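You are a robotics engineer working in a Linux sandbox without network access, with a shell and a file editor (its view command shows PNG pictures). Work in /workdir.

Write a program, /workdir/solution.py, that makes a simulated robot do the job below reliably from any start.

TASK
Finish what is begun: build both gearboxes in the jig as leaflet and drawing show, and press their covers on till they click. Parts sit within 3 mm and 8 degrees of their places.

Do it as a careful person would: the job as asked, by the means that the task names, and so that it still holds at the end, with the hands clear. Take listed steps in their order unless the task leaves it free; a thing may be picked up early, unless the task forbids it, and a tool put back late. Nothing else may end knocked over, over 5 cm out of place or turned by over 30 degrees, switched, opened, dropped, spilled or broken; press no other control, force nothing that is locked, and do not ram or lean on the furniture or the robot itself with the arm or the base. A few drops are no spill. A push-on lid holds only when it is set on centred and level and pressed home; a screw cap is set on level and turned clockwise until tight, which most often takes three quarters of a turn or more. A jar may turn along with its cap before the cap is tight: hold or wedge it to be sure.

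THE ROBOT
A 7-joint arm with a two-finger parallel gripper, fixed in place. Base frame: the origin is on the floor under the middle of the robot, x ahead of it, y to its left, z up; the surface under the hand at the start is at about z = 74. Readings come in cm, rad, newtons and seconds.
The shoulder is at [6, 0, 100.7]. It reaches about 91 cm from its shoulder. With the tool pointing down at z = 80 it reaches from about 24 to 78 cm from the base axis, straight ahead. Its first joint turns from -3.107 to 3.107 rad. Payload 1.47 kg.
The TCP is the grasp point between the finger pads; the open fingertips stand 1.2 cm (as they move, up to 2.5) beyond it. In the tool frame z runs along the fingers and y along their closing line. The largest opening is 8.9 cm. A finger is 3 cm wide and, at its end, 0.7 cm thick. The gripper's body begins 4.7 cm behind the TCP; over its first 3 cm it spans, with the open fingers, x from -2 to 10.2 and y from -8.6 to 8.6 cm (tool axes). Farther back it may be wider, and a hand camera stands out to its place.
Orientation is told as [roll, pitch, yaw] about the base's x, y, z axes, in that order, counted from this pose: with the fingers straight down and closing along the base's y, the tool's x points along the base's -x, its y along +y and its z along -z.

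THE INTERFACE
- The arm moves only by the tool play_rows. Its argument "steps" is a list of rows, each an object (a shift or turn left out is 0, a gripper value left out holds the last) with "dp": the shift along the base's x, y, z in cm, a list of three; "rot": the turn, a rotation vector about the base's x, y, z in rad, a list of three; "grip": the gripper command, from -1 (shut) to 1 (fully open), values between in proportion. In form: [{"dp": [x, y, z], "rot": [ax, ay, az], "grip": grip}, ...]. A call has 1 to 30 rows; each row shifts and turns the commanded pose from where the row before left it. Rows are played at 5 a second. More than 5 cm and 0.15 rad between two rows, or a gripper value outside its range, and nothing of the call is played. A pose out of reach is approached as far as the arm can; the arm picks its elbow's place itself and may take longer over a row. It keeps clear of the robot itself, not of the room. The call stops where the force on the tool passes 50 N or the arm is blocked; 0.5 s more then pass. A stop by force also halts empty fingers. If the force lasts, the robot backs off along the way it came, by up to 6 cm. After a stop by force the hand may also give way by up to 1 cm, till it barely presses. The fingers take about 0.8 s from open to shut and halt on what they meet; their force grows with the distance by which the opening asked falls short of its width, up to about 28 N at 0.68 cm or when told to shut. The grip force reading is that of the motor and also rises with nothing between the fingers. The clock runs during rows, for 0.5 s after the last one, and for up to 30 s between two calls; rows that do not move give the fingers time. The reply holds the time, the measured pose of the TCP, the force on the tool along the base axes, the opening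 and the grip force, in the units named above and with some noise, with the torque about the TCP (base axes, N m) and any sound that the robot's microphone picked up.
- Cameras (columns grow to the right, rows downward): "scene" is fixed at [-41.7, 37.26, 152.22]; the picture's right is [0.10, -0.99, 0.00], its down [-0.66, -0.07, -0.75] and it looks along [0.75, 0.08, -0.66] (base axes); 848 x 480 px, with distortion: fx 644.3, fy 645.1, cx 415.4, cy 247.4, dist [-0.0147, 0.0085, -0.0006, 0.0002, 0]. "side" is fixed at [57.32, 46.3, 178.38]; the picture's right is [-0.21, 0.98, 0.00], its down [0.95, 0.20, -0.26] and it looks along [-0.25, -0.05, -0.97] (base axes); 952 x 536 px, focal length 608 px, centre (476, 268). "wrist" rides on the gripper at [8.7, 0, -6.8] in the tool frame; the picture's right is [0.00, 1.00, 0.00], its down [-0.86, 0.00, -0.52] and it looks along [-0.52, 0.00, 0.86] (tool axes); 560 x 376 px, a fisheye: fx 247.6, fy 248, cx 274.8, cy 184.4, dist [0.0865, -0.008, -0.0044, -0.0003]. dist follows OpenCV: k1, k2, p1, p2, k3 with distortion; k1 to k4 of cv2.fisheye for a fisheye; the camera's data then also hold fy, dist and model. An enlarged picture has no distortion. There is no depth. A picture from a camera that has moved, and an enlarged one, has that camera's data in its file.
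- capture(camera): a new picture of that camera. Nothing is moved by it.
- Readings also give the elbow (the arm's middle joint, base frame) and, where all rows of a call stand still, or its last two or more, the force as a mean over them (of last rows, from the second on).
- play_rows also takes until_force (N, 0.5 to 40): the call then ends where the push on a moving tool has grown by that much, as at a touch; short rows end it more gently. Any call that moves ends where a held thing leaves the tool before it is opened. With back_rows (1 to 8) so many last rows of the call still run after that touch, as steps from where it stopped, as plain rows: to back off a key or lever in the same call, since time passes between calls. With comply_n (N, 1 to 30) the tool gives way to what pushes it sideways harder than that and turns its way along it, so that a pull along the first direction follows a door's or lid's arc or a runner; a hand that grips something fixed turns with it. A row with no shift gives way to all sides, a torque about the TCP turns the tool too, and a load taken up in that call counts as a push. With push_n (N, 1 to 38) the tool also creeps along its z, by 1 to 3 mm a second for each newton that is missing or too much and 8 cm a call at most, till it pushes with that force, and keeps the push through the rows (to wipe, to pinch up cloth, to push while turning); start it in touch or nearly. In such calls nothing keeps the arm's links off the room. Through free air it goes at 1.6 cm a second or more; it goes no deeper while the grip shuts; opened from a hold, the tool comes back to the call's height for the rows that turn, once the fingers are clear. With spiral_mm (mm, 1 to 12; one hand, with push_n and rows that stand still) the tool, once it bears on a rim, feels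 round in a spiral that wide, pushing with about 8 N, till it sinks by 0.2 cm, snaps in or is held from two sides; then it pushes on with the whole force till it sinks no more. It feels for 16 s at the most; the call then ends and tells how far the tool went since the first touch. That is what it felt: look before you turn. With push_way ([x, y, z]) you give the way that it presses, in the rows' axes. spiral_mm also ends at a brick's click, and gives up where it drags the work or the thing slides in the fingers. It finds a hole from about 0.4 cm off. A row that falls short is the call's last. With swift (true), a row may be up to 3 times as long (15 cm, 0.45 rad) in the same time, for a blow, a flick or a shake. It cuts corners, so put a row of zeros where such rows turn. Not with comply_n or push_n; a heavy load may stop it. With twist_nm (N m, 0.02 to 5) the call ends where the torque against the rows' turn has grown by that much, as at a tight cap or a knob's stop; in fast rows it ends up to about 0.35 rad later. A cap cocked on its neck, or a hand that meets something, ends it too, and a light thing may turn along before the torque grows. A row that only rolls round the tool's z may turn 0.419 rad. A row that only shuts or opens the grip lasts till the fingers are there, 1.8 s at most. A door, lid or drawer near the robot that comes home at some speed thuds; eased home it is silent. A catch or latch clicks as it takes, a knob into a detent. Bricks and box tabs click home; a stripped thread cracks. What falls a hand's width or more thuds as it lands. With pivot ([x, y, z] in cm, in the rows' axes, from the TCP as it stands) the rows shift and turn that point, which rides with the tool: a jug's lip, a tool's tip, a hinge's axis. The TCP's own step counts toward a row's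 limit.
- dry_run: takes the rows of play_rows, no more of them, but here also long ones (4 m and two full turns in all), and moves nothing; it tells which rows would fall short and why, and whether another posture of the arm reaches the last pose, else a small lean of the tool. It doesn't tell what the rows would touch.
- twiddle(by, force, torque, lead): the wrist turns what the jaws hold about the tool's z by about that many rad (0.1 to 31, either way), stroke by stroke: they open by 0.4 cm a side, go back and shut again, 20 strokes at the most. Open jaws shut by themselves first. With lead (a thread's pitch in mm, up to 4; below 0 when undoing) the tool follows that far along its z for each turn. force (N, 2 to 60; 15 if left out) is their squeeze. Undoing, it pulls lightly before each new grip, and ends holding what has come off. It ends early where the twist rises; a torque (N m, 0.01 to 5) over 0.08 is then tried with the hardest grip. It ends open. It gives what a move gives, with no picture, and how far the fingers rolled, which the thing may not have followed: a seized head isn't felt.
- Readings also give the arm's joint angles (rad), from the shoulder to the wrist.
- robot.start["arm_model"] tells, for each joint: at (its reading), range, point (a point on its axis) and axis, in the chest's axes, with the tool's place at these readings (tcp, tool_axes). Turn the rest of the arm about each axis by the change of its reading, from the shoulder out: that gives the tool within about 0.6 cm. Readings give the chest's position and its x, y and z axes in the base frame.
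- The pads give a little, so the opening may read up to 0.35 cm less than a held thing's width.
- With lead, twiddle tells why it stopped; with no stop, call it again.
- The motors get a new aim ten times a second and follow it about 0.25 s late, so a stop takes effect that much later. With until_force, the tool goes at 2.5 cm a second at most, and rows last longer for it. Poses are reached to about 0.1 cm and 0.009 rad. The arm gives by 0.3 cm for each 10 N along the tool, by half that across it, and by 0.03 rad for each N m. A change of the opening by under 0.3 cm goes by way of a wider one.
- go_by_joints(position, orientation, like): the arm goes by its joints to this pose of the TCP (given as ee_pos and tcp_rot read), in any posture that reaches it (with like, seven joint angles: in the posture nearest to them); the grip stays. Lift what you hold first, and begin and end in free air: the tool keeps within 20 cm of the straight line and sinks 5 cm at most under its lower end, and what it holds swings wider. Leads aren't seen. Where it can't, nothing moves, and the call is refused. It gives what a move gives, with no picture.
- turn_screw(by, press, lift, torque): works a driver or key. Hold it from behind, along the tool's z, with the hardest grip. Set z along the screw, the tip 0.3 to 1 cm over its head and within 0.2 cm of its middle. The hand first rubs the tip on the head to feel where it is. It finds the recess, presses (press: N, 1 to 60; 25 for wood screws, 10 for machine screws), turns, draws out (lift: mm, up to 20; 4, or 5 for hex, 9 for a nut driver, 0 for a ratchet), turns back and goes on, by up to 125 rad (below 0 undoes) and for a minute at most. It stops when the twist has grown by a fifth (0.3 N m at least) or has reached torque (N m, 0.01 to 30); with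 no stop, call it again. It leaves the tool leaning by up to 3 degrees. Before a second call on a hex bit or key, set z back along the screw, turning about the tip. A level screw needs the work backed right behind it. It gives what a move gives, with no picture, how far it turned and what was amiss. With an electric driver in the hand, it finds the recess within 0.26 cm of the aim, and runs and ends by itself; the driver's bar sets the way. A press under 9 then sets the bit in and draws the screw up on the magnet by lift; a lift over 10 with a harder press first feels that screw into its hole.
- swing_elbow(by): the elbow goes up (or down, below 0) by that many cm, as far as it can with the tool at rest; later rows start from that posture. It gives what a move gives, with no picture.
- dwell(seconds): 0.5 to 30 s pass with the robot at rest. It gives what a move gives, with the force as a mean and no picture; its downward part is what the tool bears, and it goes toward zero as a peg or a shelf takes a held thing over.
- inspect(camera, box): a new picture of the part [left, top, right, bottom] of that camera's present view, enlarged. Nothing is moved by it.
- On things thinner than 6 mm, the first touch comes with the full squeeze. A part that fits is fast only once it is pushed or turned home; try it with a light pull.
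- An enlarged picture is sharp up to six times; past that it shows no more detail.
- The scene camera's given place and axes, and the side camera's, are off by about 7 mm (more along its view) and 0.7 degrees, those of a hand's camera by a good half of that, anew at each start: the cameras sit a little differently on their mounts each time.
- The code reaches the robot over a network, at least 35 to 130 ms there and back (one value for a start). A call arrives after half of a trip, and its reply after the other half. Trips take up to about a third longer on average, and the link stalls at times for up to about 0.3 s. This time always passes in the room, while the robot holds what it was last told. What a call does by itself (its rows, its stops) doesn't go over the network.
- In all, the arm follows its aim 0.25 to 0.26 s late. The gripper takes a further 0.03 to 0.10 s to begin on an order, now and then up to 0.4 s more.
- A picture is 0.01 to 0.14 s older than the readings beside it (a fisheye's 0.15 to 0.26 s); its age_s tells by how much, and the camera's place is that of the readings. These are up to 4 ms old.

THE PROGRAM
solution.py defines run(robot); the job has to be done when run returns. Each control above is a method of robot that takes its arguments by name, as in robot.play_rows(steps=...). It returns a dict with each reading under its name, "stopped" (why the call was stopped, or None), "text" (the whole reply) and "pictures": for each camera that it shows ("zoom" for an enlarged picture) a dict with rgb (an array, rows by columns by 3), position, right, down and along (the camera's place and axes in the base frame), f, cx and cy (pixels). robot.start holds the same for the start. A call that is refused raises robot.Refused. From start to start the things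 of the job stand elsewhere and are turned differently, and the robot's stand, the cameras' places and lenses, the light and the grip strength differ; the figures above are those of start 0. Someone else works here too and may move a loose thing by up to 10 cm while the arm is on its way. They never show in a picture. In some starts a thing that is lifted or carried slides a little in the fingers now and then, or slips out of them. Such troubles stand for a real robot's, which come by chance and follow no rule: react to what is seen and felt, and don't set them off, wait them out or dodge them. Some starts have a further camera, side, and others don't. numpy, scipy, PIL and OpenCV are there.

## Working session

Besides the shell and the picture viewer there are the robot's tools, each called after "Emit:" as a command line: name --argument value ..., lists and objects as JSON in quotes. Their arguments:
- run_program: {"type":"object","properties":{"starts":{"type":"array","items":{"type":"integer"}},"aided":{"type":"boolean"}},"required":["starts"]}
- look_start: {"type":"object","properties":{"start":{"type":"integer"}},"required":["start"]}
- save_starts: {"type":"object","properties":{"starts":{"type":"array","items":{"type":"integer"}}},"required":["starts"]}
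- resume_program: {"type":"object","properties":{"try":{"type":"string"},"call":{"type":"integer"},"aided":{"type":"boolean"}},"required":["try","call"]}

Start 0 reads:
time: 0.0
ee_pos: [16.94, 47.96, 102.47]
tcp_rot: [0.0, 0.0, 0.0]
ft_force: [0.2, -0.7, 0.8]
moment: [0.02, 0.02, 0.0]
grip_width: 8.87
grip_force: 0.1
joint angles: [1.335, 0.045, 0.012, 1.82, 0.0, 1.274, -1.794]
elbow: [7.52, 6.45, 129.69]
chest position: [0.01, -0.01, 100.7]
chest axes: [[1.0, -0.0002, 0.0], [0.0002, 1.0, 0.0], [0.0, 0.0, 1.0]]
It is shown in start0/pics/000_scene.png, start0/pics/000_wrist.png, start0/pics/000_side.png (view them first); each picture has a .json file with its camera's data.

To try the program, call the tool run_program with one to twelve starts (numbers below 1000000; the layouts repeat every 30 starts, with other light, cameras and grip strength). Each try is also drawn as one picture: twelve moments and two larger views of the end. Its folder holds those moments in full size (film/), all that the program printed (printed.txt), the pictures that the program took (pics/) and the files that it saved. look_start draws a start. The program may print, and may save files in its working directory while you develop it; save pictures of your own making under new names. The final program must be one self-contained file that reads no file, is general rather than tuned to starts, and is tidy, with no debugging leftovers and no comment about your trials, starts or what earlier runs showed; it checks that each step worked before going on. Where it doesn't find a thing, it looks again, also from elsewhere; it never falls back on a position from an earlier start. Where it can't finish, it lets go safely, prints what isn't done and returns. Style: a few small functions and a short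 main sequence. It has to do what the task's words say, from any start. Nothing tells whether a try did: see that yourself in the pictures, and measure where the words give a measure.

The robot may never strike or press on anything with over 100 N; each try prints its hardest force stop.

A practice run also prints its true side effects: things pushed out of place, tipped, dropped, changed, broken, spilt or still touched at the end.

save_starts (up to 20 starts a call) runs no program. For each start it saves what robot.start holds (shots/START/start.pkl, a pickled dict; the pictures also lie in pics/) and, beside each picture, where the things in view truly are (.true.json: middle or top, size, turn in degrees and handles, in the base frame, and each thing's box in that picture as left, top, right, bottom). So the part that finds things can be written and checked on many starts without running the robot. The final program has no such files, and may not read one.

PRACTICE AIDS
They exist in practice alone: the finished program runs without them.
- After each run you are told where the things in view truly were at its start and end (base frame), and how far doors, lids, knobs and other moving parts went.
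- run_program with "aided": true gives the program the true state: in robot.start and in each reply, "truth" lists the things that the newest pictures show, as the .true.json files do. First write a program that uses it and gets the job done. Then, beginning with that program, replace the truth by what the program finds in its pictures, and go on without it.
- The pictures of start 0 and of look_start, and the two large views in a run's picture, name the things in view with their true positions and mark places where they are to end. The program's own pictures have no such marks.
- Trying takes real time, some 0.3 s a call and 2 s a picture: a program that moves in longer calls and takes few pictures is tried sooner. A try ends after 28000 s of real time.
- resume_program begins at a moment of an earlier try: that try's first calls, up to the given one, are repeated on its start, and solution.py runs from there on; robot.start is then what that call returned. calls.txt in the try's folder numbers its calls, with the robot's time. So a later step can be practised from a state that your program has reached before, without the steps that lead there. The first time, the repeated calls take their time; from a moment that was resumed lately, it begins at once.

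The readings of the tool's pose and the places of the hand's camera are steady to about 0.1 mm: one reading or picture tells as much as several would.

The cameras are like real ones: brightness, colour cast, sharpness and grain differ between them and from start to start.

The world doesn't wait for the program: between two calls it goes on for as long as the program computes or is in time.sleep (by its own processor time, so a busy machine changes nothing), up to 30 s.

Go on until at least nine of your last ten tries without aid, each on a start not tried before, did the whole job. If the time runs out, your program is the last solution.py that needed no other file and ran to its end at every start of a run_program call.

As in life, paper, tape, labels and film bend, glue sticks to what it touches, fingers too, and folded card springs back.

```bash
cd /workdir; ls -laR . | head -50; cat start0/pics/*.json; nproc; free -g
```

```text
.:
total 16
drwxr-xr-x  4 agent agent 4096 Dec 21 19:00 .
drwxr-xr-x 22 root  root  4096 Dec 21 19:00 ..
drwxr-xr-x  2 agent agent 4096 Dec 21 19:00 pics
drwxr-xr-x  3 agent agent 4096 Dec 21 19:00 start0

./pics:
total 8
drwxr-xr-x 2 agent agent 4096 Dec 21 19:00 .
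drwxr-xr-x 4 agent agent 4096 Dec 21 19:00 ..

./start0:
total 12
drwxr-xr-x 3 agent agent 4096 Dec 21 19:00 .
drwxr-xr-x 4 agent agent 4096 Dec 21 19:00 ..
drwxr-xr-x 2 agent agent 4096 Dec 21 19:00 pics

./start0/pics:
total 1496
drwxr-xr-x 2 agent agent   4096 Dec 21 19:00 .
drwxr-xr-x 3 agent agent   4096 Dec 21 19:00 ..
-rw-r--r-- 1 agent agent    275 Jan  1  1970 000_scene.json
-rw-r--r-- 1 agent agent 539787 Jan  1  1970 000_scene.png
-rw-r--r-- 1 agent agent    194 Jan  1  1970 000_side.json
-rw-r--r-- 1 agent agent 649649 Jan  1  1970 000_side.png
-rw-r--r-- 1 agent agent    271 Jan  1  1970 000_wrist.json
-rw-r--r-- 1 agent agent 315850 Jan  1  1970 000_wrist.png
{"position": [-41.7, 37.26, 152.22], "right": [0.1044, -0.9945, 0.0], "down": [-0.6561, -0.0689, -0.7515], "along": [0.7474, 0.0785, -0.6597], "f": 644.3, "cx": 415.4, "cy": 247.4, "fy": 645.1, "dist": [-0.0147, 0.0085, -0.0006, 0.0002, 0], "model": "radial", "age_s": 0.031}{"position": [57.32, 46.3, 178.38], "right": [-0.2054, 0.9787, 0.0], "down": [0.9456, 0.1985, -0.2579], "along": [-0.2524, -0.053, -0.9662], "f": 607.9, "cx": 476.0, "cy": 268.0, "age_s": 0.045}{"position": [8.25, 47.91, 109.32], "right": [0.0019, 1.0, -0.0009], "down": [0.8562, -0.0013, 0.5167], "along": [0.5167, -0.0017, -0.8562], "f": 247.6, "cx": 274.8, "cy": 184.4, "fy": 248.0, "dist": [0.0865, -0.008, -0.0044, -0.0003], "model": "fisheye", "age_s": 0.182}2
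               total        used        free      shared  buff/cache   available
Mem:               3           0           3           0           0           3
Swap:              0           0           0
```

View /workdir/start0/pics/000_scene.png

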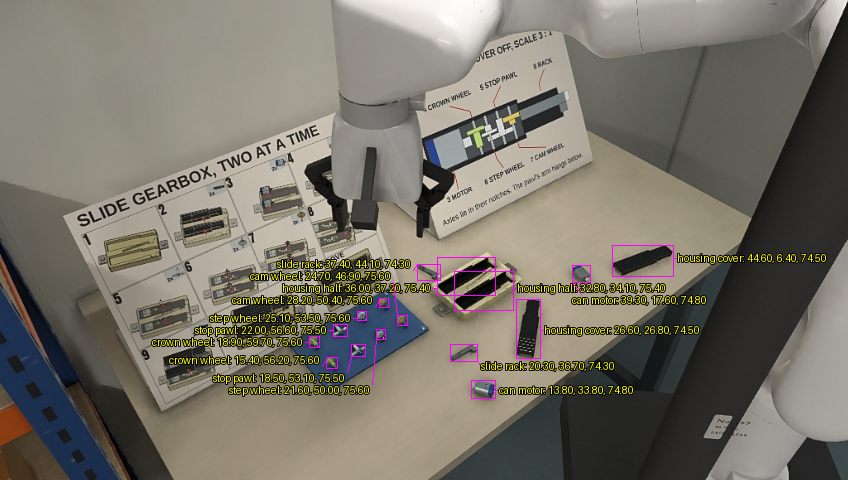

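View /workdir/start0/pics/000_wrist.png

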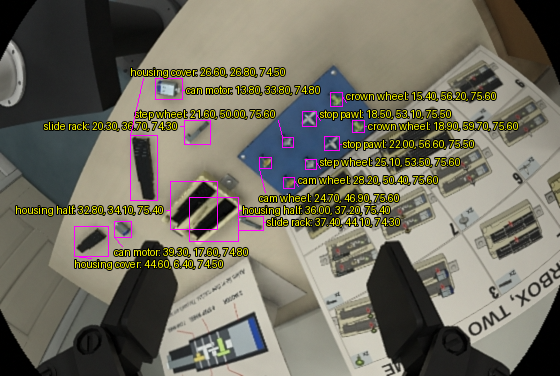

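View /workdir/start0/pics/000_side.png

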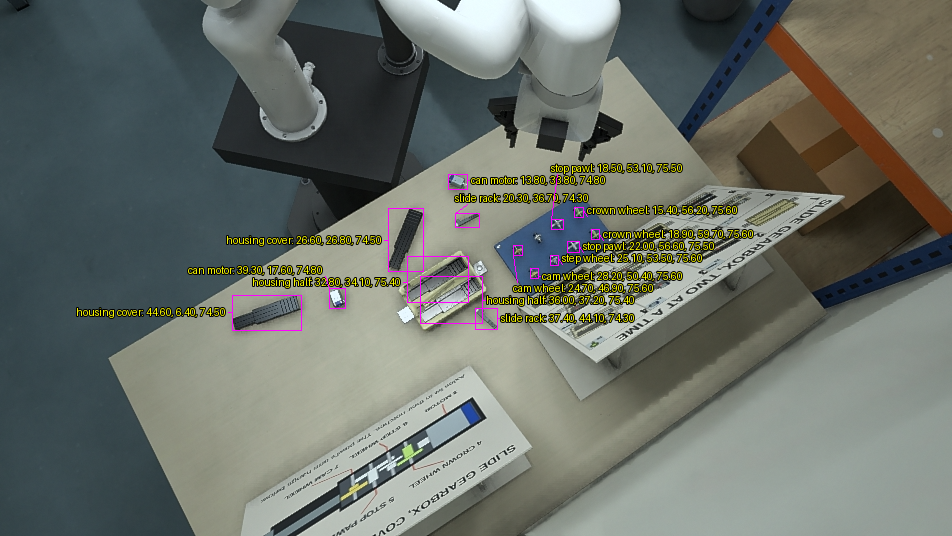

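Emit:
save_starts --starts '[0,1,2,3,4,5,6,7,8,9,10,11,12,13,14,15,16,17,18,19]'

```text
shots/0: start.pkl, pics/000_scene.true.json, pics/000_wrist.true.json, pics/000_side.true.json
shots/1: start.pkl, pics/000_scene.true.json, pics/000_wrist.true.json, pics/000_side.true.json
shots/2: start.pkl, pics/000_scene.true.json, pics/000_wrist.true.json, pics/000_side.true.json
shots/3: start.pkl, pics/000_scene.true.json, pics/000_wrist.true.json, pics/000_side.true.json
shots/4: start.pkl, pics/000_scene.true.json, pics/000_wrist.true.json, pics/000_side.true.json
shots/5: start.pkl, pics/000_scene.true.json, pics/000_wrist.true.json, pics/000_side.true.json
shots/6: start.pkl, pics/000_scene.true.json, pics/000_wrist.true.json, pics/000_side.true.json
shots/7: start.pkl, pics/000_scene.true.json, pics/000_wrist.true.json, pics/000_side.true.json
shots/8: start.pkl, pics/000_scene.true.json, pics/000_wrist.true.json, pics/000_side.true.json
shots/9: start.pkl, pics/000_scene.true.json, pics/000_wrist.true.json, pics/000_side.true.json
shots/10: start.pkl, pics/000_scene.true.json, pics/000_wrist.true.json, pics/000_side.true.json
shots/11: start.pkl, pics/000_scene.true.json, pics/000_wrist.true.json, pics/000_side.true.json
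shots/12: start.pkl, pics/000_scene.true.json, pics/000_wrist.true.json, pics/000_side.true.json
shots/13: start.pkl, pics/000_scene.true.json, pics/000_wrist.true.json, pics/000_side.true.json
shots/14: start.pkl, pics/000_scene.true.json, pics/000_wrist.true.json, pics/000_side.true.json
shots/15: start.pkl, pics/000_scene.true.json, pics/000_wrist.true.json, pics/000_side.true.json
shots/16: start.pkl, pics/000_scene.true.json, pics/000_wrist.true.json, pics/000_side.true.json
shots/17: start.pkl, pics/000_scene.true.json, pics/000_wrist.true.json, pics/000_side.true.json
shots/18: start.pkl, pics/000_scene.true.json, pics/000_wrist.true.json, pics/000_side.true.json
shots/19: start.pkl, pics/000_scene.true.json, pics/000_wrist.true.json, pics/000_side.true.json
```

Emit:
save_starts --starts '[20,21,22,23,24,25,26,27,28,29]'

```text
shots/20: start.pkl, pics/000_scene.true.json, pics/000_wrist.true.json, pics/000_side.true.json
shots/21: start.pkl, pics/000_scene.true.json, pics/000_wrist.true.json, pics/000_side.true.json
shots/22: start.pkl, pics/000_scene.true.json, pics/000_wrist.true.json, pics/000_side.true.json
shots/23: start.pkl, pics/000_scene.true.json, pics/000_wrist.true.json, pics/000_side.true.json
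shots/24: start.pkl, pics/000_scene.true.json, pics/000_wrist.true.json, pics/000_side.true.json
shots/25: start.pkl, pics/000_scene.true.json, pics/000_wrist.true.json, pics/000_side.true.json
shots/26: start.pkl, pics/000_scene.true.json, pics/000_wrist.true.json, pics/000_side.true.json
shots/27: start.pkl, pics/000_scene.true.json, pics/000_wrist.true.json, pics/000_side.true.json
shots/28: start.pkl, pics/000_scene.true.json, pics/000_wrist.true.json, pics/000_side.true.json
shots/29: start.pkl, pics/000_scene.true.json, pics/000_wrist.true.json, pics/000_side.true.json
```

```bash
cd /workdir; ls -R shots/0; cat shots/0/pics/000_scene.true.json; echo; python3 -c "
import pickle
d=pickle.load(open('shots/0/start.pkl','rb'))
for k,v in d.items():
    if k!='pictures': print(k,':',v)
for k,v in d['pictures'].items(): print(k,{a:(b if a!='rgb' else b.shape) for a,b in v.items()})
"; python3 -V; python3 -c "import cv2,scipy,numpy;print(cv2.__version__,scipy.__version__,numpy.__version__)"; pip list 2>/dev/null
```

```text
shots/0:
pics
start.pkl

shots/0/pics:
000_scene.json
000_scene.png
000_scene.true.json
000_side.json
000_side.png
000_side.true.json
000_wrist.json
000_wrist.png
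000_wrist.true.json
{"time_s": 0.0, "things": [{"name": "housing half", "centre": [36.0, 37.2, 75.4], "size": [11.4, 2.6, 1.1], "yaw": -45.0, "tilt": 0, "foot_top_z": [74.9, 76.0], "box": [437, 257, 495, 295]}, {"name": "can motor", "centre": [13.8, 33.8, 74.8], "size": [3.2, 1.9, 1.5], "yaw": 77.0, "tilt": 0, "foot_top_z": [74.0, 75.5], "box": [471, 380, 495, 398]}, {"name": "crown wheel", "centre": [18.9, 59.7, 75.6], "size": [1.4, 1.4, 2.2], "yaw": -45.0, "tilt": 90, "foot_top_z": [74.9, 76.3], "box": [309, 336, 319, 347]}, {"name": "stop pawl", "centre": [22.0, 56.6, 75.5], "size": [2.4, 0.8, 2.2], "yaw": -45.0, "tilt": 90, "foot_top_z": [75.1, 75.9], "box": [333, 324, 347, 336]}, {"name": "step wheel", "centre": [25.1, 53.5, 75.6], "size": [1.3, 1.3, 2.2], "yaw": -45.0, "tilt": 90, "foot_top_z": [74.9, 76.2], "box": [357, 311, 366, 320]}, {"name": "cam wheel", "centre": [28.2, 50.4, 75.6], "size": [1.4, 1.4, 2.2], "yaw": -45.0, "tilt": 90, "foot_top_z": [74.9, 76.3], "box": [379, 298, 388, 307]}, {"name": "slide rack", "centre": [20.3, 36.7, 74.3], "size": [4.6, 1.2, 0.6], "yaw": -49.0, "tilt": 0, "foot_top_z": [74.0, 74.6], "box": [450, 344, 477, 361]}, {"name": "housing half", "centre": [32.8, 34.1, 75.4], "size": [11.4, 2.6, 1.1], "yaw": -45.0, "tilt": 0, "foot_top_z": [74.9, 76.0], "box": [454, 271, 513, 310]}, {"name": "can motor", "centre": [39.3, 17.6, 74.8], "size": [3.2, 1.9, 1.5], "yaw": -145.0, "tilt": 0, "foot_top_z": [74.0, 75.5], "box": [572, 265, 590, 282]}, {"name": "crown wheel", "centre": [15.4, 56.2, 75.6], "size": [1.4, 1.4, 2.2], "yaw": -45.0, "tilt": 90, "foot_top_z": [74.9, 76.3], "box": [326, 357, 337, 368]}, {"name": "stop pawl", "centre": [18.5, 53.1, 75.5], "size": [2.4, 0.8, 2.2], "yaw": -45.0, "tilt": 90, "foot_top_z": [75.1, 75.9], "box":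 [351, 344, 365, 356]}, {"name": "step wheel", "centre": [21.6, 50.0, 75.6], "size": [1.3, 1.3, 2.2], "yaw": -45.0, "tilt": 90, "foot_top_z": [74.9, 76.2], "box": [376, 329, 385, 339]}, {"name": "cam wheel", "centre": [24.7, 46.9, 75.6], "size": [1.4, 1.4, 2.2], "yaw": -45.0, "tilt": 90, "foot_top_z": [74.9, 76.3], "box": [397, 315, 407, 325]}, {"name": "slide rack", "centre": [37.4, 44.1, 74.3], "size": [4.6, 1.2, 0.6], "yaw": -121.0, "tilt": 0, "foot_top_z": [74.0, 74.6], "box": [417, 264, 440, 280]}, {"name": "housing cover", "centre": [26.6, 26.8, 74.5], "size": [11.4, 2.6, 1.0], "yaw": -8.0, "tilt": 0, "foot_top_z": [74.0, 75.0], "box": [516, 299, 540, 358]}, {"name": "housing cover", "centre": [44.6, 6.4, 74.5], "size": [11.4, 2.6, 1.0], "yaw": -58.0, "tilt": 0, "foot_top_z": [74.0, 75.0], "box": [612, 245, 673, 276]}]}
stopped : None
text : time: 0.0
ee_pos: [16.94, 47.96, 102.47]
tcp_rot: [0.0, 0.0, 0.0]
ft_force: [0.2, -0.7, 0.8]
moment: [0.02, 0.02, 0.0]
grip_width: 8.87
grip_force: 0.1
joint angles: [1.335, 0.045, 0.012, 1.82, 0.0, 1.274, -1.794]
elbow: [7.52, 6.45, 129.69]
chest position: [0.01, -0.01, 100.7]
chest axes: [[1.0, -0.0002, 0.0], [0.0002, 1.0, 0.0], [0.0, 0.0, 1.0]]
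time : 0.0
ee_pos : [16.94, 47.96, 102.47]
tcp_rot : [0.0, 0.0, 0.0]
ft_force : [0.2, -0.7, 0.8]
moment : [0.02, 0.02, 0.0]
grip_width : 8.87
grip_force : 0.1
joint angles : [1.335, 0.045, 0.012, 1.82, 0.0, 1.274, -1.794]
elbow : [7.52, 6.45, 129.69]
chest position : [0.01, -0.01, 100.7]
chest axes : [[1.0, -0.0002, 0.0], [0.0002, 1.0, 0.0], [0.0, 0.0, 1.0]]
arm_model : {'at': [1.335, 0.04573, 0.01222, 1.82108, -0.0007, 1.27479, -1.79402], 'range': [[-3.05433, 3.05433], [-2.02458, 2.05949], [-3.05433, 3.05433], [-0.05236, 3.15905], [-3.05433, 3.05433], [-1.65806, 3.10669], [-3.05433, 3.05433]], 'point': [[6.0, 0.0, 0.0], [6.0, 0.0, 0.0], [6.31, 1.3, 29.27], [7.48, 6.42, 29.03], [15.24, 40.57, 26.45], [15.24, 40.57, 26.45], [16.92, 47.98, 16.75]], 'axis': [[0.0, 0.0, 1.0], [-0.9723, 0.2336, 0.0], [0.0107, 0.0445, 0.999], [-0.9751, 0.2217, 0.0006], [0.2119, 0.9327, -0.2917], [-0.9752, 0.2215, -0.0001], [0.0001, 0.0, -1.0]], 'slides': [False, False, False, False, False, False, False], 'tcp': [16.92, 47.98, 1.77], 'tool_axes': [[-1.0, 0.0002, -0.0001], [0.0002, 1.0, 0.0], [0.0001, 0.0, -1.0]]}
scene {'position': array([-41.7 ,  37.26, 152.22]), 'right': array([ 0.1044, -0.9945,  0.    ]), 'down': array([-0.6561, -0.0689, -0.7515]), 'along': array([ 0.7474,  0.0785, -0.6597]), 'f': 644.3, 'cx': 415.4, 'cy': 247.4, 'fy': 645.1, 'dist': array([-0.0147,  0.0085, -0.0006,  0.0002,  0.    ]), 'model': 'radial', 'age_s': 0.031, 'rgb': (480, 848, 3)}
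wrist {'position': array([  8.25,  47.91, 109.32]), 'right': array([ 1.9e-03,  1.0e+00, -9.0e-04]), 'down': array([ 0.8562, -0.0013,  0.5167]), 'along': array([ 0.5167, -0.0017, -0.8562]), 'f': 247.6, 'cx': 274.8, 'cy': 184.4, 'fy': 248.0, 'dist': array([ 0.0865, -0.008 , -0.0044, -0.0003]), 'model': 'fisheye', 'age_s': 0.182, 'rgb': (376, 560, 3)}
side {'position': array([ 57.32,  46.3 , 178.38]), 'right': array([-0.2054,  0.9787,  0.    ]), 'down': array([ 0.9456,  0.1985, -0.2579]), 'along': array([-0.2524, -0.053 , -0.9662]), 'f': 607.9, 'cx': 476.0, 'cy': 268.0, 'age_s': 0.045, 'rgb': (536, 952, 3)}
Python 3.13.15
4.12.0 1.16.1 2.3.5
```

```bash
cd /workdir; cat > /tmp/summ.py <<'E'
import pickle,json,numpy as np
for s in range(30):
    d=pickle.load(open(f'shots/{s}/start.pkl','rb'))
    T={}
    for c in ['scene','wrist','side']:
        try:
            for t in json.load(open(f'shots/{s}/pics/000_{c}.true.json'))['things']:
                T[(t['name'],tuple(t['centre']))]=t
        except Exception as e: pass
    print(s,d['ee_pos'],d['tcp_rot'],list(d['pictures']),len(T), d['chest position'])
    for k in sorted(T):
        t=T[k]
        print('    ',t['name'],t['centre'],t['size'],t['yaw'],t['tilt'], {a:b for a,b in t.items() if a not in('name','centre','size','yaw','tilt','box','foot_top_z')})
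E
python3 /tmp/summ.py > /tmp/summ.txt; grep -v '^   ' /tmp/summ.txt; sed -n 18,90p /tmp/summ.txt
```

```text
0 [16.94, 47.96, 102.47] [0.0, 0.0, 0.0] ['scene', 'wrist', 'side'] 16 [0.01, -0.01, 100.7]
1 [36.22, 12.28, 109.0] [0.0, 0.0, 0.0] ['scene', 'wrist', 'side'] 16 [0.0, -0.01, 100.7]
2 [43.88, 22.63, 100.74] [0.0, 0.0, 0.0] ['scene', 'wrist', 'side'] 16 [0.0, -0.02, 100.71]
3 [43.35, 15.1, 103.59] [0.0, 0.0, 0.0] ['scene', 'wrist', 'side'] 16 [0.0, -0.02, 100.69]
4 [47.54, 24.31, 98.76] [0.0, 0.0, 0.0] ['scene', 'wrist', 'side'] 16 [-0.01, -0.0, 100.69]
5 [32.18, 37.99, 107.79] [0.0, 0.0, 0.0] ['scene', 'wrist', 'side'] 16 [0.0, 0.01, 100.71]
6 [40.65, -1.04, 108.89] [0.0, 0.0, 0.0] ['scene', 'wrist', 'side'] 16 [0.01, 0.01, 100.72]
7 [38.79, 5.26, 108.34] [0.0, 0.0, 0.0] ['scene', 'wrist', 'side'] 16 [-0.01, -0.01, 100.68]
8 [3.15, 40.25, 108.23] [0.0, 0.0, 0.0] ['scene', 'wrist', 'side'] 16 [-0.01, 0.0, 100.7]
9 [1.79, 42.53, 98.92] [0.0, 0.0, 0.0] ['scene', 'wrist', 'side'] 16 [0.02, 0.02, 100.7]
10 [23.59, 41.77, 105.95] [0.0, 0.0, 0.0] ['scene', 'wrist', 'side'] 16 [0.01, -0.0, 100.7]
11 [23.9, 44.2, 107.64] [0.0, 0.0, 0.0] ['scene', 'wrist', 'side'] 16 [0.01, -0.01, 100.7]
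12 [30.63, 42.95, 105.73] [0.0, 0.0, 0.0] ['scene', 'wrist', 'side'] 16 [-0.01, -0.01, 100.69]
13 [44.59, 21.06, 107.31] [0.0, 0.0, 0.0] ['scene', 'wrist', 'side'] 16 [-0.0, -0.02, 100.72]
14 [42.51, 28.44, 102.6] [0.0, 0.0, 0.0] ['scene', 'wrist', 'side'] 16 [-0.0, 0.01, 100.7]
15 [16.35, 38.27, 99.2] [0.0, 0.0, 0.0] ['scene', 'wrist', 'side'] 16 [-0.0, -0.0, 100.71]
16 [15.94, 37.8, 100.71] [0.0, 0.0, 0.0] ['scene', 'wrist', 'side'] 16 [0.0, 0.0, 100.71]
17 [41.2, 1.27, 108.71] [0.0, 0.0, 0.0] ['scene', 'wrist', 'side'] 16 [-0.01, -0.01, 100.71]
18 [30.84, 31.86, 101.44] [0.0, 0.0, 0.0] ['scene', 'wrist', 'side'] 16 [0.02, -0.0, 100.71]
19 [22.42, 33.18, 101.74] [0.0, -0.002, -0.002] ['scene', 'wrist', 'side'] 16 [-0.0, 0.01, 100.69]
20 [19.54, -33.77, 102.36] [0.0, 0.0, 0.0] ['scene', 'wrist', 'side'] 16 [0.02, 0.0, 100.7]
21 [6.84, 39.53, 101.33] [0.0, 0.0, 0.0] ['scene', 'wrist', 'side'] 16 [-0.01, 0.0, 100.69]
22 [15.3, 40.63, 105.99] [0.0, 0.0, 0.0] ['scene', 'wrist', 'side'] 16 [-0.01, 0.01, 100.69]
23 [16.04, 32.3, 101.33] [0.0, 0.0, 0.0] ['scene', 'wrist', 'side'] 16 [-0.0, -0.0, 100.7]
24 [46.01, -5.15, 99.03] [0.0, 0.0, 0.0] ['scene', 'wrist', 'side'] 16 [-0.0, 0.01, 100.7]
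25 [43.1, -15.56, 102.59] [0.0, 0.0, 0.0] ['scene', 'wrist', 'side'] 16 [0.0, 0.01, 100.7]
26 [11.7, 43.24, 107.58] [0.0, 0.0, 0.0] ['scene', 'wrist', 'side'] 16 [0.0, -0.0, 100.71]
27 [5.52, 52.92, 104.33] [0.0, 0.0, 0.0] ['scene', 'wrist', 'side'] 16 [-0.01, 0.02, 100.72]
28 [22.58, 30.45, 101.73] [0.0, 0.0, 0.0] ['scene', 'wrist', 'side'] 16 [0.01, -0.01, 100.69]
29 [36.48, 14.22, 98.86] [0.0, 0.0, 0.0] ['scene', 'wrist', 'side'] 16 [0.01, 0.01, 100.69]
1 [36.22, 12.28, 109.0] [0.0, 0.0, 0.0] ['scene', 'wrist', 'side'] 16 [0.0, -0.01, 100.7]
     cam wheel [38.8, 32.7, 75.6] [1.4, 1.4, 2.2] -45.0 90 {}
     cam wheel [42.4, 36.3, 75.6] [1.4, 1.4, 2.2] -45.0 90 {}
     can motor [48.9, 34.5, 74.8] [3.2, 1.9, 1.5] 88.0 0 {}
     can motor [58.7, 20.8, 74.8] [3.2, 1.9, 1.5] -33.0 0 {}
     crown wheel [29.5, 42.1, 75.6] [1.4, 1.4, 2.2] -45.0 90 {}
     crown wheel [33.0, 45.6, 75.6] [1.4, 1.4, 2.2] -45.0 90 {}
     housing cover [39.1, 12.9, 74.5] [11.4, 2.6, 1.0] 178.0 0 {}
     housing cover [64.0, 10.6, 74.5] [11.4, 2.6, 1.0] -126.0 0 {}
     housing half [47.0, 20.0, 75.4] [11.4, 2.6, 1.1] -45.0 0 {}
     housing half [50.1, 23.1, 75.4] [11.4, 2.6, 1.1] -45.0 0 {}
     slide rack [30.1, 27.0, 74.3] [4.6, 1.2, 0.6] -97.0 0 {}
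     slide rack [50.1, 8.0, 74.3] [4.6, 1.2, 0.6] 166.0 0 {}
     step wheel [35.7, 35.8, 75.6] [1.3, 1.3, 2.2] -45.0 90 {}
     step wheel [39.3, 39.4, 75.6] [1.3, 1.3, 2.2] -45.0 90 {}
     stop pawl [32.6, 39.0, 75.5] [2.4, 0.8, 2.2] -45.0 90 {}
     stop pawl [36.1, 42.5, 75.5] [2.4, 0.8, 2.2] -45.0 90 {}
2 [43.88, 22.63, 100.74] [0.0, 0.0, 0.0] ['scene', 'wrist', 'side'] 16 [0.0, -0.02, 100.71]
     cam wheel [31.8, 46.9, 75.6] [1.4, 1.4, 2.2] -45.0 90 {}
     cam wheel [35.3, 50.4, 75.6] [1.4, 1.4, 2.2] -45.0 90 {}
     can motor [23.2, 30.1, 74.8] [3.2, 1.9, 1.5] -24.0 0 {}
     can motor [30.8, 40.5, 74.8] [3.2, 1.9, 1.5] -40.0 0 {}
     crown wheel [22.4, 56.2, 75.6] [1.4, 1.4, 2.2] -45.0 90 {}
     crown wheel [26.0, 59.7, 75.6] [1.4, 1.4, 2.2] -45.0 90 {}
     housing cover [43.5, 15.4, 74.5] [11.4, 2.6, 1.0] 16.0 0 {}
     housing cover [53.8, 10.4, 74.5] [11.4, 2.6, 1.0] -111.0 0 {}
     housing half [39.9, 34.1, 75.4] [11.4, 2.6, 1.1] -45.0 0 {}
     housing half [43.0, 37.2, 75.4] [11.4, 2.6, 1.1] -45.0 0 {}
     slide rack [29.9, 34.3, 74.3] [4.6, 1.2, 0.6] -164.0 0 {}
     slide rack [47.0, 41.3, 74.3] [4.6, 1.2, 0.6] 100.0 0 {}
     step wheel [28.6, 50.0, 75.6] [1.3, 1.3, 2.2] -45.0 90 {}
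     step wheel [32.2, 53.5, 75.6] [1.3, 1.3, 2.2] -45.0 90 {}
     stop pawl [25.5, 53.1, 75.5] [2.4, 0.8, 2.2] -45.0 90 {}
     stop pawl [29.1, 56.6, 75.5] [2.4, 0.8, 2.2] -45.0 90 {}
3 [43.35, 15.1, 103.59] [0.0, 0.0, 0.0] ['scene', 'wrist', 'side'] 16 [0.0, -0.02, 100.69]
     cam wheel [45.6, 5.7, 75.6] [1.4, 1.4, 2.2] -90.0 90 {}
     cam wheel [50.6, 5.7, 75.6] [1.4, 1.4, 2.2] -90.0 90 {}
     can motor [39.8, 10.6, 74.8] [3.2, 1.9, 1.5] 126.0 0 {}
     can motor [50.9, 0.2, 74.8] [3.2, 1.9, 1.5] -122.0 0 {}
     crown wheel [45.6, 18.9, 75.6] [1.4, 1.4, 2.2] -90.0 90 {}
     crown wheel [50.6, 18.9, 75.6] [1.4, 1.4, 2.2] -90.0 90 {}
     housing cover [32.2, -15.4, 74.5] [11.4, 2.6, 1.0] 125.0 0 {}
     housing cover [35.7, 1.4, 74.5] [11.4, 2.6, 1.0] 63.0 0 {}
     housing half [42.4, -9.1, 75.4] [11.4, 2.6, 1.1] -90.0 0 {}
     housing half [46.8, -9.1, 75.4] [11.4, 2.6, 1.1] -90.0 0 {}
     slide rack [34.3, -25.7, 74.3] [4.6, 1.2, 0.6] 5.0 0 {}
     slide rack [39.9, -33.9, 74.3] [4.6, 1.2, 0.6] -178.0 0 {}
     step wheel [45.6, 10.1, 75.6] [1.3, 1.3, 2.2] -90.0 90 {}
     step wheel [50.6, 10.1, 75.6] [1.3, 1.3, 2.2] -90.0 90 {}
     stop pawl [45.6, 14.5, 75.5] [2.4, 0.8, 2.2] -90.0 90 {}
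     stop pawl [50.6, 14.5, 75.5] [2.4, 0.8, 2.2] -90.0 90 {}
4 [47.54, 24.31, 98.76] [0.0, 0.0, 0.0] ['scene', 'wrist', 'side'] 16 [-0.01, -0.0, 100.69]
     cam wheel [45.6, 5.7, 75.6] [1.4, 1.4, 2.2] -90.0 90 {}
     cam wheel [50.6, 5.7, 75.6] [1.4, 1.4, 2.2] -90.0 90 {}
     can motor [45.6, 25.0, 74.8] [3.2, 1.9, 1.5] -118.0 0 {}
     can motor [56.9, 7.7, 74.8] [3.2, 1.9, 1.5] -153.0 0 {}
     crown wheel [45.6, 18.9, 75.6] [1.4, 1.4, 2.2] -90.0 90 {}
     crown wheel [50.6, 18.9, 75.6] [1.4, 1.4, 2.2] -90.0 90 {}
     housing cover [42.6, -22.8, 74.5] [11.4, 2.6, 1.0] 152.0 0 {}
     housing cover [54.1, -19.4, 74.5] [11.4, 2.6, 1.0] 70.0 0 {}
     housing half [42.4, -9.1, 75.4] [11.4, 2.6, 1.1] -90.0 0 {}
     housing half [46.8, -9.1, 75.4] [11.4, 2.6, 1.1] -90.0 0 {}
     slide rack [33.1, -37.7, 74.3] [4.6, 1.2, 0.6] 6.0 0 {}
     slide rack [53.3, -39.9, 74.3] [4.6, 1.2, 0.6] -114.0 0 {}
     step wheel [45.6, 10.1, 75.6] [1.3, 1.3, 2.2] -90.0 90 {}
     step wheel [50.6, 10.1, 75.6] [1.3, 1.3, 2.2] -90.0 90 {}
     stop pawl [45.6, 14.5, 75.5] [2.4, 0.8, 2.2] -90.0 90 {}
     stop pawl [50.6, 14.5, 75.5] [2.4, 0.8, 2.2] -90.0 90 {}
5 [32.18, 37.99, 107.79] [0.0, 0.0, 0.0] ['scene', 'wrist', 'side'] 16 [0.0, 0.01, 100.71]
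     cam wheel [35.3, 36.3, 75.6] [1.4, 1.4, 2.2] -45.0 90 {}
     cam wheel [38.8, 39.8, 75.6] [1.4, 1.4, 2.2] -45.0 90 {}
     can motor [18.8, 50.4, 74.8] [3.2, 1.9, 1.5] -120.0 0 {}
     can motor [29.4, 27.7, 74.8] [3.2, 1.9, 1.5] 47.0 0 {}
```

```bash
cd /workdir; mkdir -p v; python3 -c "
import cv2,numpy as np
for k in range(3):
    ims=[cv2.resize(cv2.imread(f'shots/{s}/pics/000_scene.png'),(636,360),interpolation=cv2.INTER_AREA) for s in range(k*9+1,k*9+10)]
    cv2.imwrite(f'v/sc{k}.jpg',np.vstack([np.hstack(ims[i*3:i*3+3]) for i in range(3)]))
"
```

```text
(no output)
```

View /workdir/v/sc0.jpg

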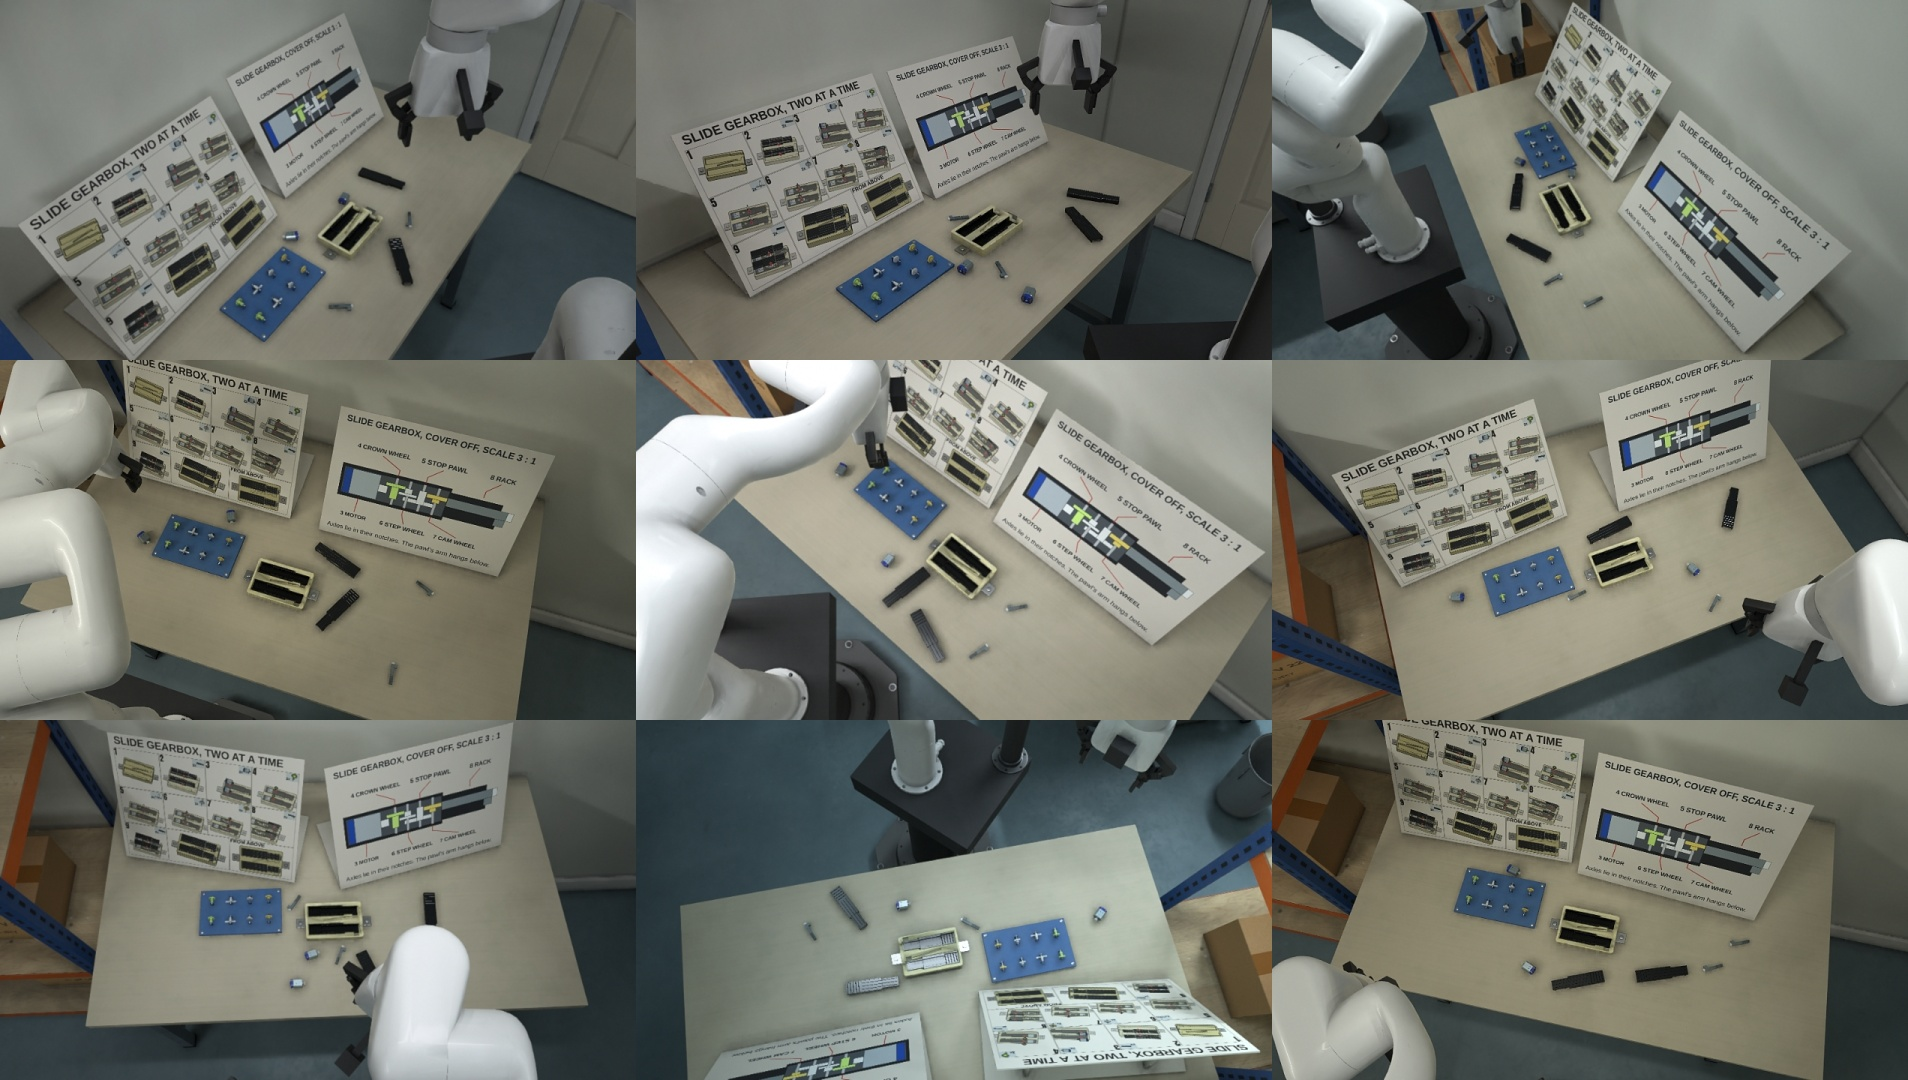

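```bash
cd /workdir; grep -A16 '^7 ' /tmp/summ.txt; cat > solution.py <<'E'
def run(robot):
    for cam, box in [("scene",[140,0,420,230]),("scene",[420,0,700,230]),("scene",[150,40,290,130]),("scene",[280,40,420,140]),("scene",[150,100,290,200]),("scene",[280,120,420,220]),("scene",[255,215,385,300]),("scene",[395,230,505,305]),("scene",[450,70,680,180])]:
        r = robot.inspect(camera=cam, box=box)
        print(r["text"], {k:(v if k!='rgb' else v.shape) for k,v in r["pictures"]["zoom"].items()})
E
```

```text
7 [38.79, 5.26, 108.34] [0.0, 0.0, 0.0] ['scene', 'wrist', 'side'] 16 [-0.01, -0.01, 100.68]
     cam wheel [45.9, 39.8, 75.6] [1.4, 1.4, 2.2] -45.0 90 {}
     cam wheel [49.4, 43.3, 75.6] [1.4, 1.4, 2.2] -45.0 90 {}
     can motor [39.5, 24.6, 74.8] [3.2, 1.9, 1.5] -45.0 0 {}
     can motor [46.5, 26.8, 74.8] [3.2, 1.9, 1.5] -29.0 0 {}
     crown wheel [36.6, 49.1, 75.6] [1.4, 1.4, 2.2] -45.0 90 {}
     crown wheel [40.1, 52.7, 75.6] [1.4, 1.4, 2.2] -45.0 90 {}
     housing cover [52.0, 13.8, 74.5] [11.4, 2.6, 1.0] -113.0 0 {}
     housing cover [72.1, 13.0, 74.5] [11.4, 2.6, 1.0] -139.0 0 {}
     housing half [54.0, 27.1, 75.4] [11.4, 2.6, 1.1] -45.0 0 {}
     housing half [57.2, 30.2, 75.4] [11.4, 2.6, 1.1] -45.0 0 {}
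     slide rack [50.7, 22.0, 74.3] [4.6, 1.2, 0.6] 22.0 0 {}
     slide rack [53.0, 38.7, 74.3] [4.6, 1.2, 0.6] -170.0 0 {}
     step wheel [42.8, 42.9, 75.6] [1.3, 1.3, 2.2] -45.0 90 {}
     step wheel [46.3, 46.5, 75.6] [1.3, 1.3, 2.2] -45.0 90 {}
     stop pawl [39.7, 46.0, 75.5] [2.4, 0.8, 2.2] -45.0 90 {}
     stop pawl [43.2, 49.6, 75.5] [2.4, 0.8, 2.2] -45.0 90 {}
```

Emit:
run_program --starts '[7]'

```text
start 7: the program ran to its end; ended at 1 s after 9 calls; force stops 0; side effects: none; picture: runs/003_start7/film.png
truly, at the start (base frame, cm): housing half middle [57.2, 30.2, 75.4], turned -45.0 degrees; can motor middle [39.5, 24.6, 74.8], turned -45.0 degrees; crown wheel middle [40.1, 52.7, 75.6], turned -45.0 degrees; stop pawl middle [43.2, 49.6, 75.5], turned -45.0 degrees; step wheel middle [46.3, 46.5, 75.6], turned -45.0 degrees; cam wheel middle [49.4, 43.3, 75.6], turned -45.0 degrees; slide rack middle [53.0, 38.7, 74.3], turned -170.0 degrees; housing half middle [54.0, 27.1, 75.4], turned -45.0 degrees; can motor middle [46.5, 26.8, 74.8], turned -29.0 degrees; crown wheel middle [36.6, 49.1, 75.6], turned -45.0 degrees; stop pawl middle [39.7, 46.0, 75.5], turned -45.0 degrees; step wheel middle [42.8, 42.9, 75.6], turned -45.0 degrees; cam wheel middle [45.9, 39.8, 75.6], turned -45.0 degrees; slide rack middle [50.7, 22.0, 74.3], turned 22.0 degrees; housing cover middle [72.1, 13.0, 74.5], turned -139.0 degrees; housing cover middle [52.0, 13.8, 74.5], turned -113.0 degrees
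truly, at the end (base frame, cm): housing half middle [57.2, 30.2, 75.4], turned -45.0 degrees; can motor middle [39.5, 24.6, 74.8], turned -45.0 degrees; crown wheel middle [40.1, 52.7, 75.6], turned -45.0 degrees; stop pawl middle [43.2, 49.6, 75.5], turned -45.0 degrees; step wheel middle [46.3, 46.5, 75.6], turned -45.0 degrees; cam wheel middle [49.4, 43.3, 75.6], turned -45.0 degrees; slide rack middle [53.0, 38.7, 74.3], turned -170.0 degrees; housing half middle [54.0, 27.1, 75.4], turned -45.0 degrees; can motor middle [46.5, 26.8, 74.8], turned -29.0 degrees; crown wheel middle [36.6, 49.1, 75.6], turned -45.0 degrees; stop pawl middle [39.7, 46.0, 75.5], turned -45.0 degrees; step wheel middle [42.8, 42.9, 75.6], turned -45.0 degrees; cam wheel middle [45.9, 39.8, 75.6], turned -45.0 degrees; slide rack middle [50.7, 22.0, 74.3], turned 22.0 degrees; housing cover middle [72.1, 13.0, 74.5], turned -139.0 degrees; housing cover middle [52.0, 13.8, 74.5], turned -113.0 degrees
: 1346.2, 'cx': 707.9, 'cy': 517.9, 'age_s': 0.109, 'rgb': (482, 848, 3)}
2.09 times; it has an f, cx and cy of its own {'position': array([ 22.33,   4.42, 177.76]), 'right': array([ 0.6787, -0.7344,  0.    ]), 'down': array([-0.6711, -0.6202, -0.4061]), 'along': array([ 0.2983,  0.2756, -0.9138]), 'f': 1346.7, 'cx': 120.8, 'cy': 517.9, 'age_s': 0.066, 'rgb': (482, 848, 3)}
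5.33 times; it has an f, cx and cy of its own {'position': array([ 22.33,   4.42, 177.76]), 'right': array([ 0.6787, -0.7344,  0.    ]), 'down': array([-0.6711, -0.6202, -0.4061]), 'along': array([ 0.2983,  0.2756, -0.9138]), 'f': 3434.1, 'cx': 1468.2, 'cy': 1107.0, 'age_s': 0.07, 'rgb': (482, 848, 3)}
4.81 times; it has an f, cx and cy of its own {'position': array([ 22.33,   4.42, 177.76]), 'right': array([ 0.6787, -0.7344,  0.    ]), 'down': array([-0.6711, -0.6202, -0.4061]), 'along': array([ 0.2983,  0.2756, -0.9138]), 'f': 3098.9, 'cx': 739.2, 'cy': 997.8, 'age_s': 0.093, 'rgb': (482, 848, 3)}
4.81 times; it has an f, cx and cy of its own {'position': array([ 22.33,   4.42, 177.76]), 'right': array([ 0.6787, -0.7344,  0.    ]), 'down': array([-0.6711, -0.6202, -0.4061]), 'along': array([ 0.2983,  0.2756, -0.9138]), 'f': 3098.9, 'cx': 1365.6, 'cy': 709.7, 'age_s': 0.096, 'rgb': (482, 848, 3)}
4.82 times; it has an f, cx and cy of its own {'position': array([ 22.33,   4.42, 177.76]), 'right': array([ 0.6787, -0.7344,  0.    ]), 'down': array([-0.6711, -0.6202, -0.4061]), 'along': array([ 0.2983,  0.2756, -0.9138]), 'f': 3104.0, 'cx': 739.3, 'cy': 613.4, 'age_s': 0.063, 'rgb': (482, 848, 3)}
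5.67 times; it has an f, cx and cy of its own {'position': array([ 22.33,   4.42, 177.76]), 'right': array([ 0.6787, -0.7344,  0.    ]), 'down': array([-0.6711, -0.6202, -0.4061]), 'along': array([ 0.2983,  0.2756, -0.9138]), 'f': 3651.6, 'cx': 965.1, 'cy': 183.6, 'age_s': 0.086, 'rgb': (482, 848, 3)}
6.43 times; it has an f, cx and cy of its own {'position': array([ 22.33,   4.42, 177.76]), 'right': array([ 0.6787, -0.7344,  0.    ]), 'down': array([-0.6711, -0.6202, -0.4061]), 'along': array([ 0.2983,  0.2756, -0.9138]), 'f': 4139.9, 'cx': 201.4, 'cy': 111.7, 'age_s': 0.11, 'rgb': (482, 848, 3)}
3.68 times; it has an f, cx and cy of its own {'position': array([ 22.33,   4.42, 177.76]), 'right': array([ 0.6787, -0.7344,  0.    ]), 'down': array([-0.6711, -0.6202, -0.4061]), 'along': array([ 0.2983,  0.2756, -0.9138]), 'f': 2369.3, 'cx': -127.5, 'cy': 691.0, 'age_s': 0.077, 'rgb': (482, 848, 3)}
```

```bash
cd /workdir; ls -R runs/003_start7; cat runs/003_start7/calls.txt; python3 -c "
import cv2,numpy as np,glob
f=sorted(glob.glob('runs/003_start7/pics/*zoom*.png'));print(f)
ims=[cv2.imread(x) for x in f]
cv2.imwrite('v/a.jpg',np.vstack([np.hstack(ims[2:4]),np.hstack(ims[4:6])]),[1,92])
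cv2.imwrite('v/b.jpg',np.vstack([np.hstack([ims[1],ims[8]]),np.hstack(ims[6:8])]),[1,92])
"
```

```text
runs/003_start7:
calls.txt
film
film.png
pics
printed.txt
solution.py

runs/003_start7/film:
00_0s.png
01_0s.png
02_0s.png
03_0s.png
04_0s.png
05_0s.png
06_1s.png
07_1s.png
08_1s.png
09_1s.png
10_1s.png
11_1s.png

runs/003_start7/pics:
000_scene.json
000_scene.png
000_side.json
000_side.png
000_wrist.json
000_wrist.png
001_zoom.json
001_zoom.png
002_zoom.json
002_zoom.png
003_zoom.json
003_zoom.png
004_zoom.json
004_zoom.png
005_zoom.json
005_zoom.png
006_zoom.json
006_zoom.png
007_zoom.json
007_zoom.png
008_zoom.json
008_zoom.png
009_zoom.json
009_zoom.png
1 0.1 s inspect
2 0.2 s inspect
3 0.3 s inspect
4 0.4 s inspect
5 0.4 s inspect
6 0.5 s inspect
7 0.6 s inspect
8 0.7 s inspect
9 0.8 s inspect
['runs/003_start7/pics/001_zoom.png', 'runs/003_start7/pics/002_zoom.png', 'runs/003_start7/pics/003_zoom.png', 'runs/003_start7/pics/004_zoom.png', 'runs/003_start7/pics/005_zoom.png', 'runs/003_start7/pics/006_zoom.png', 'runs/003_start7/pics/007_zoom.png', 'runs/003_start7/pics/008_zoom.png', 'runs/003_start7/pics/009_zoom.png']
```

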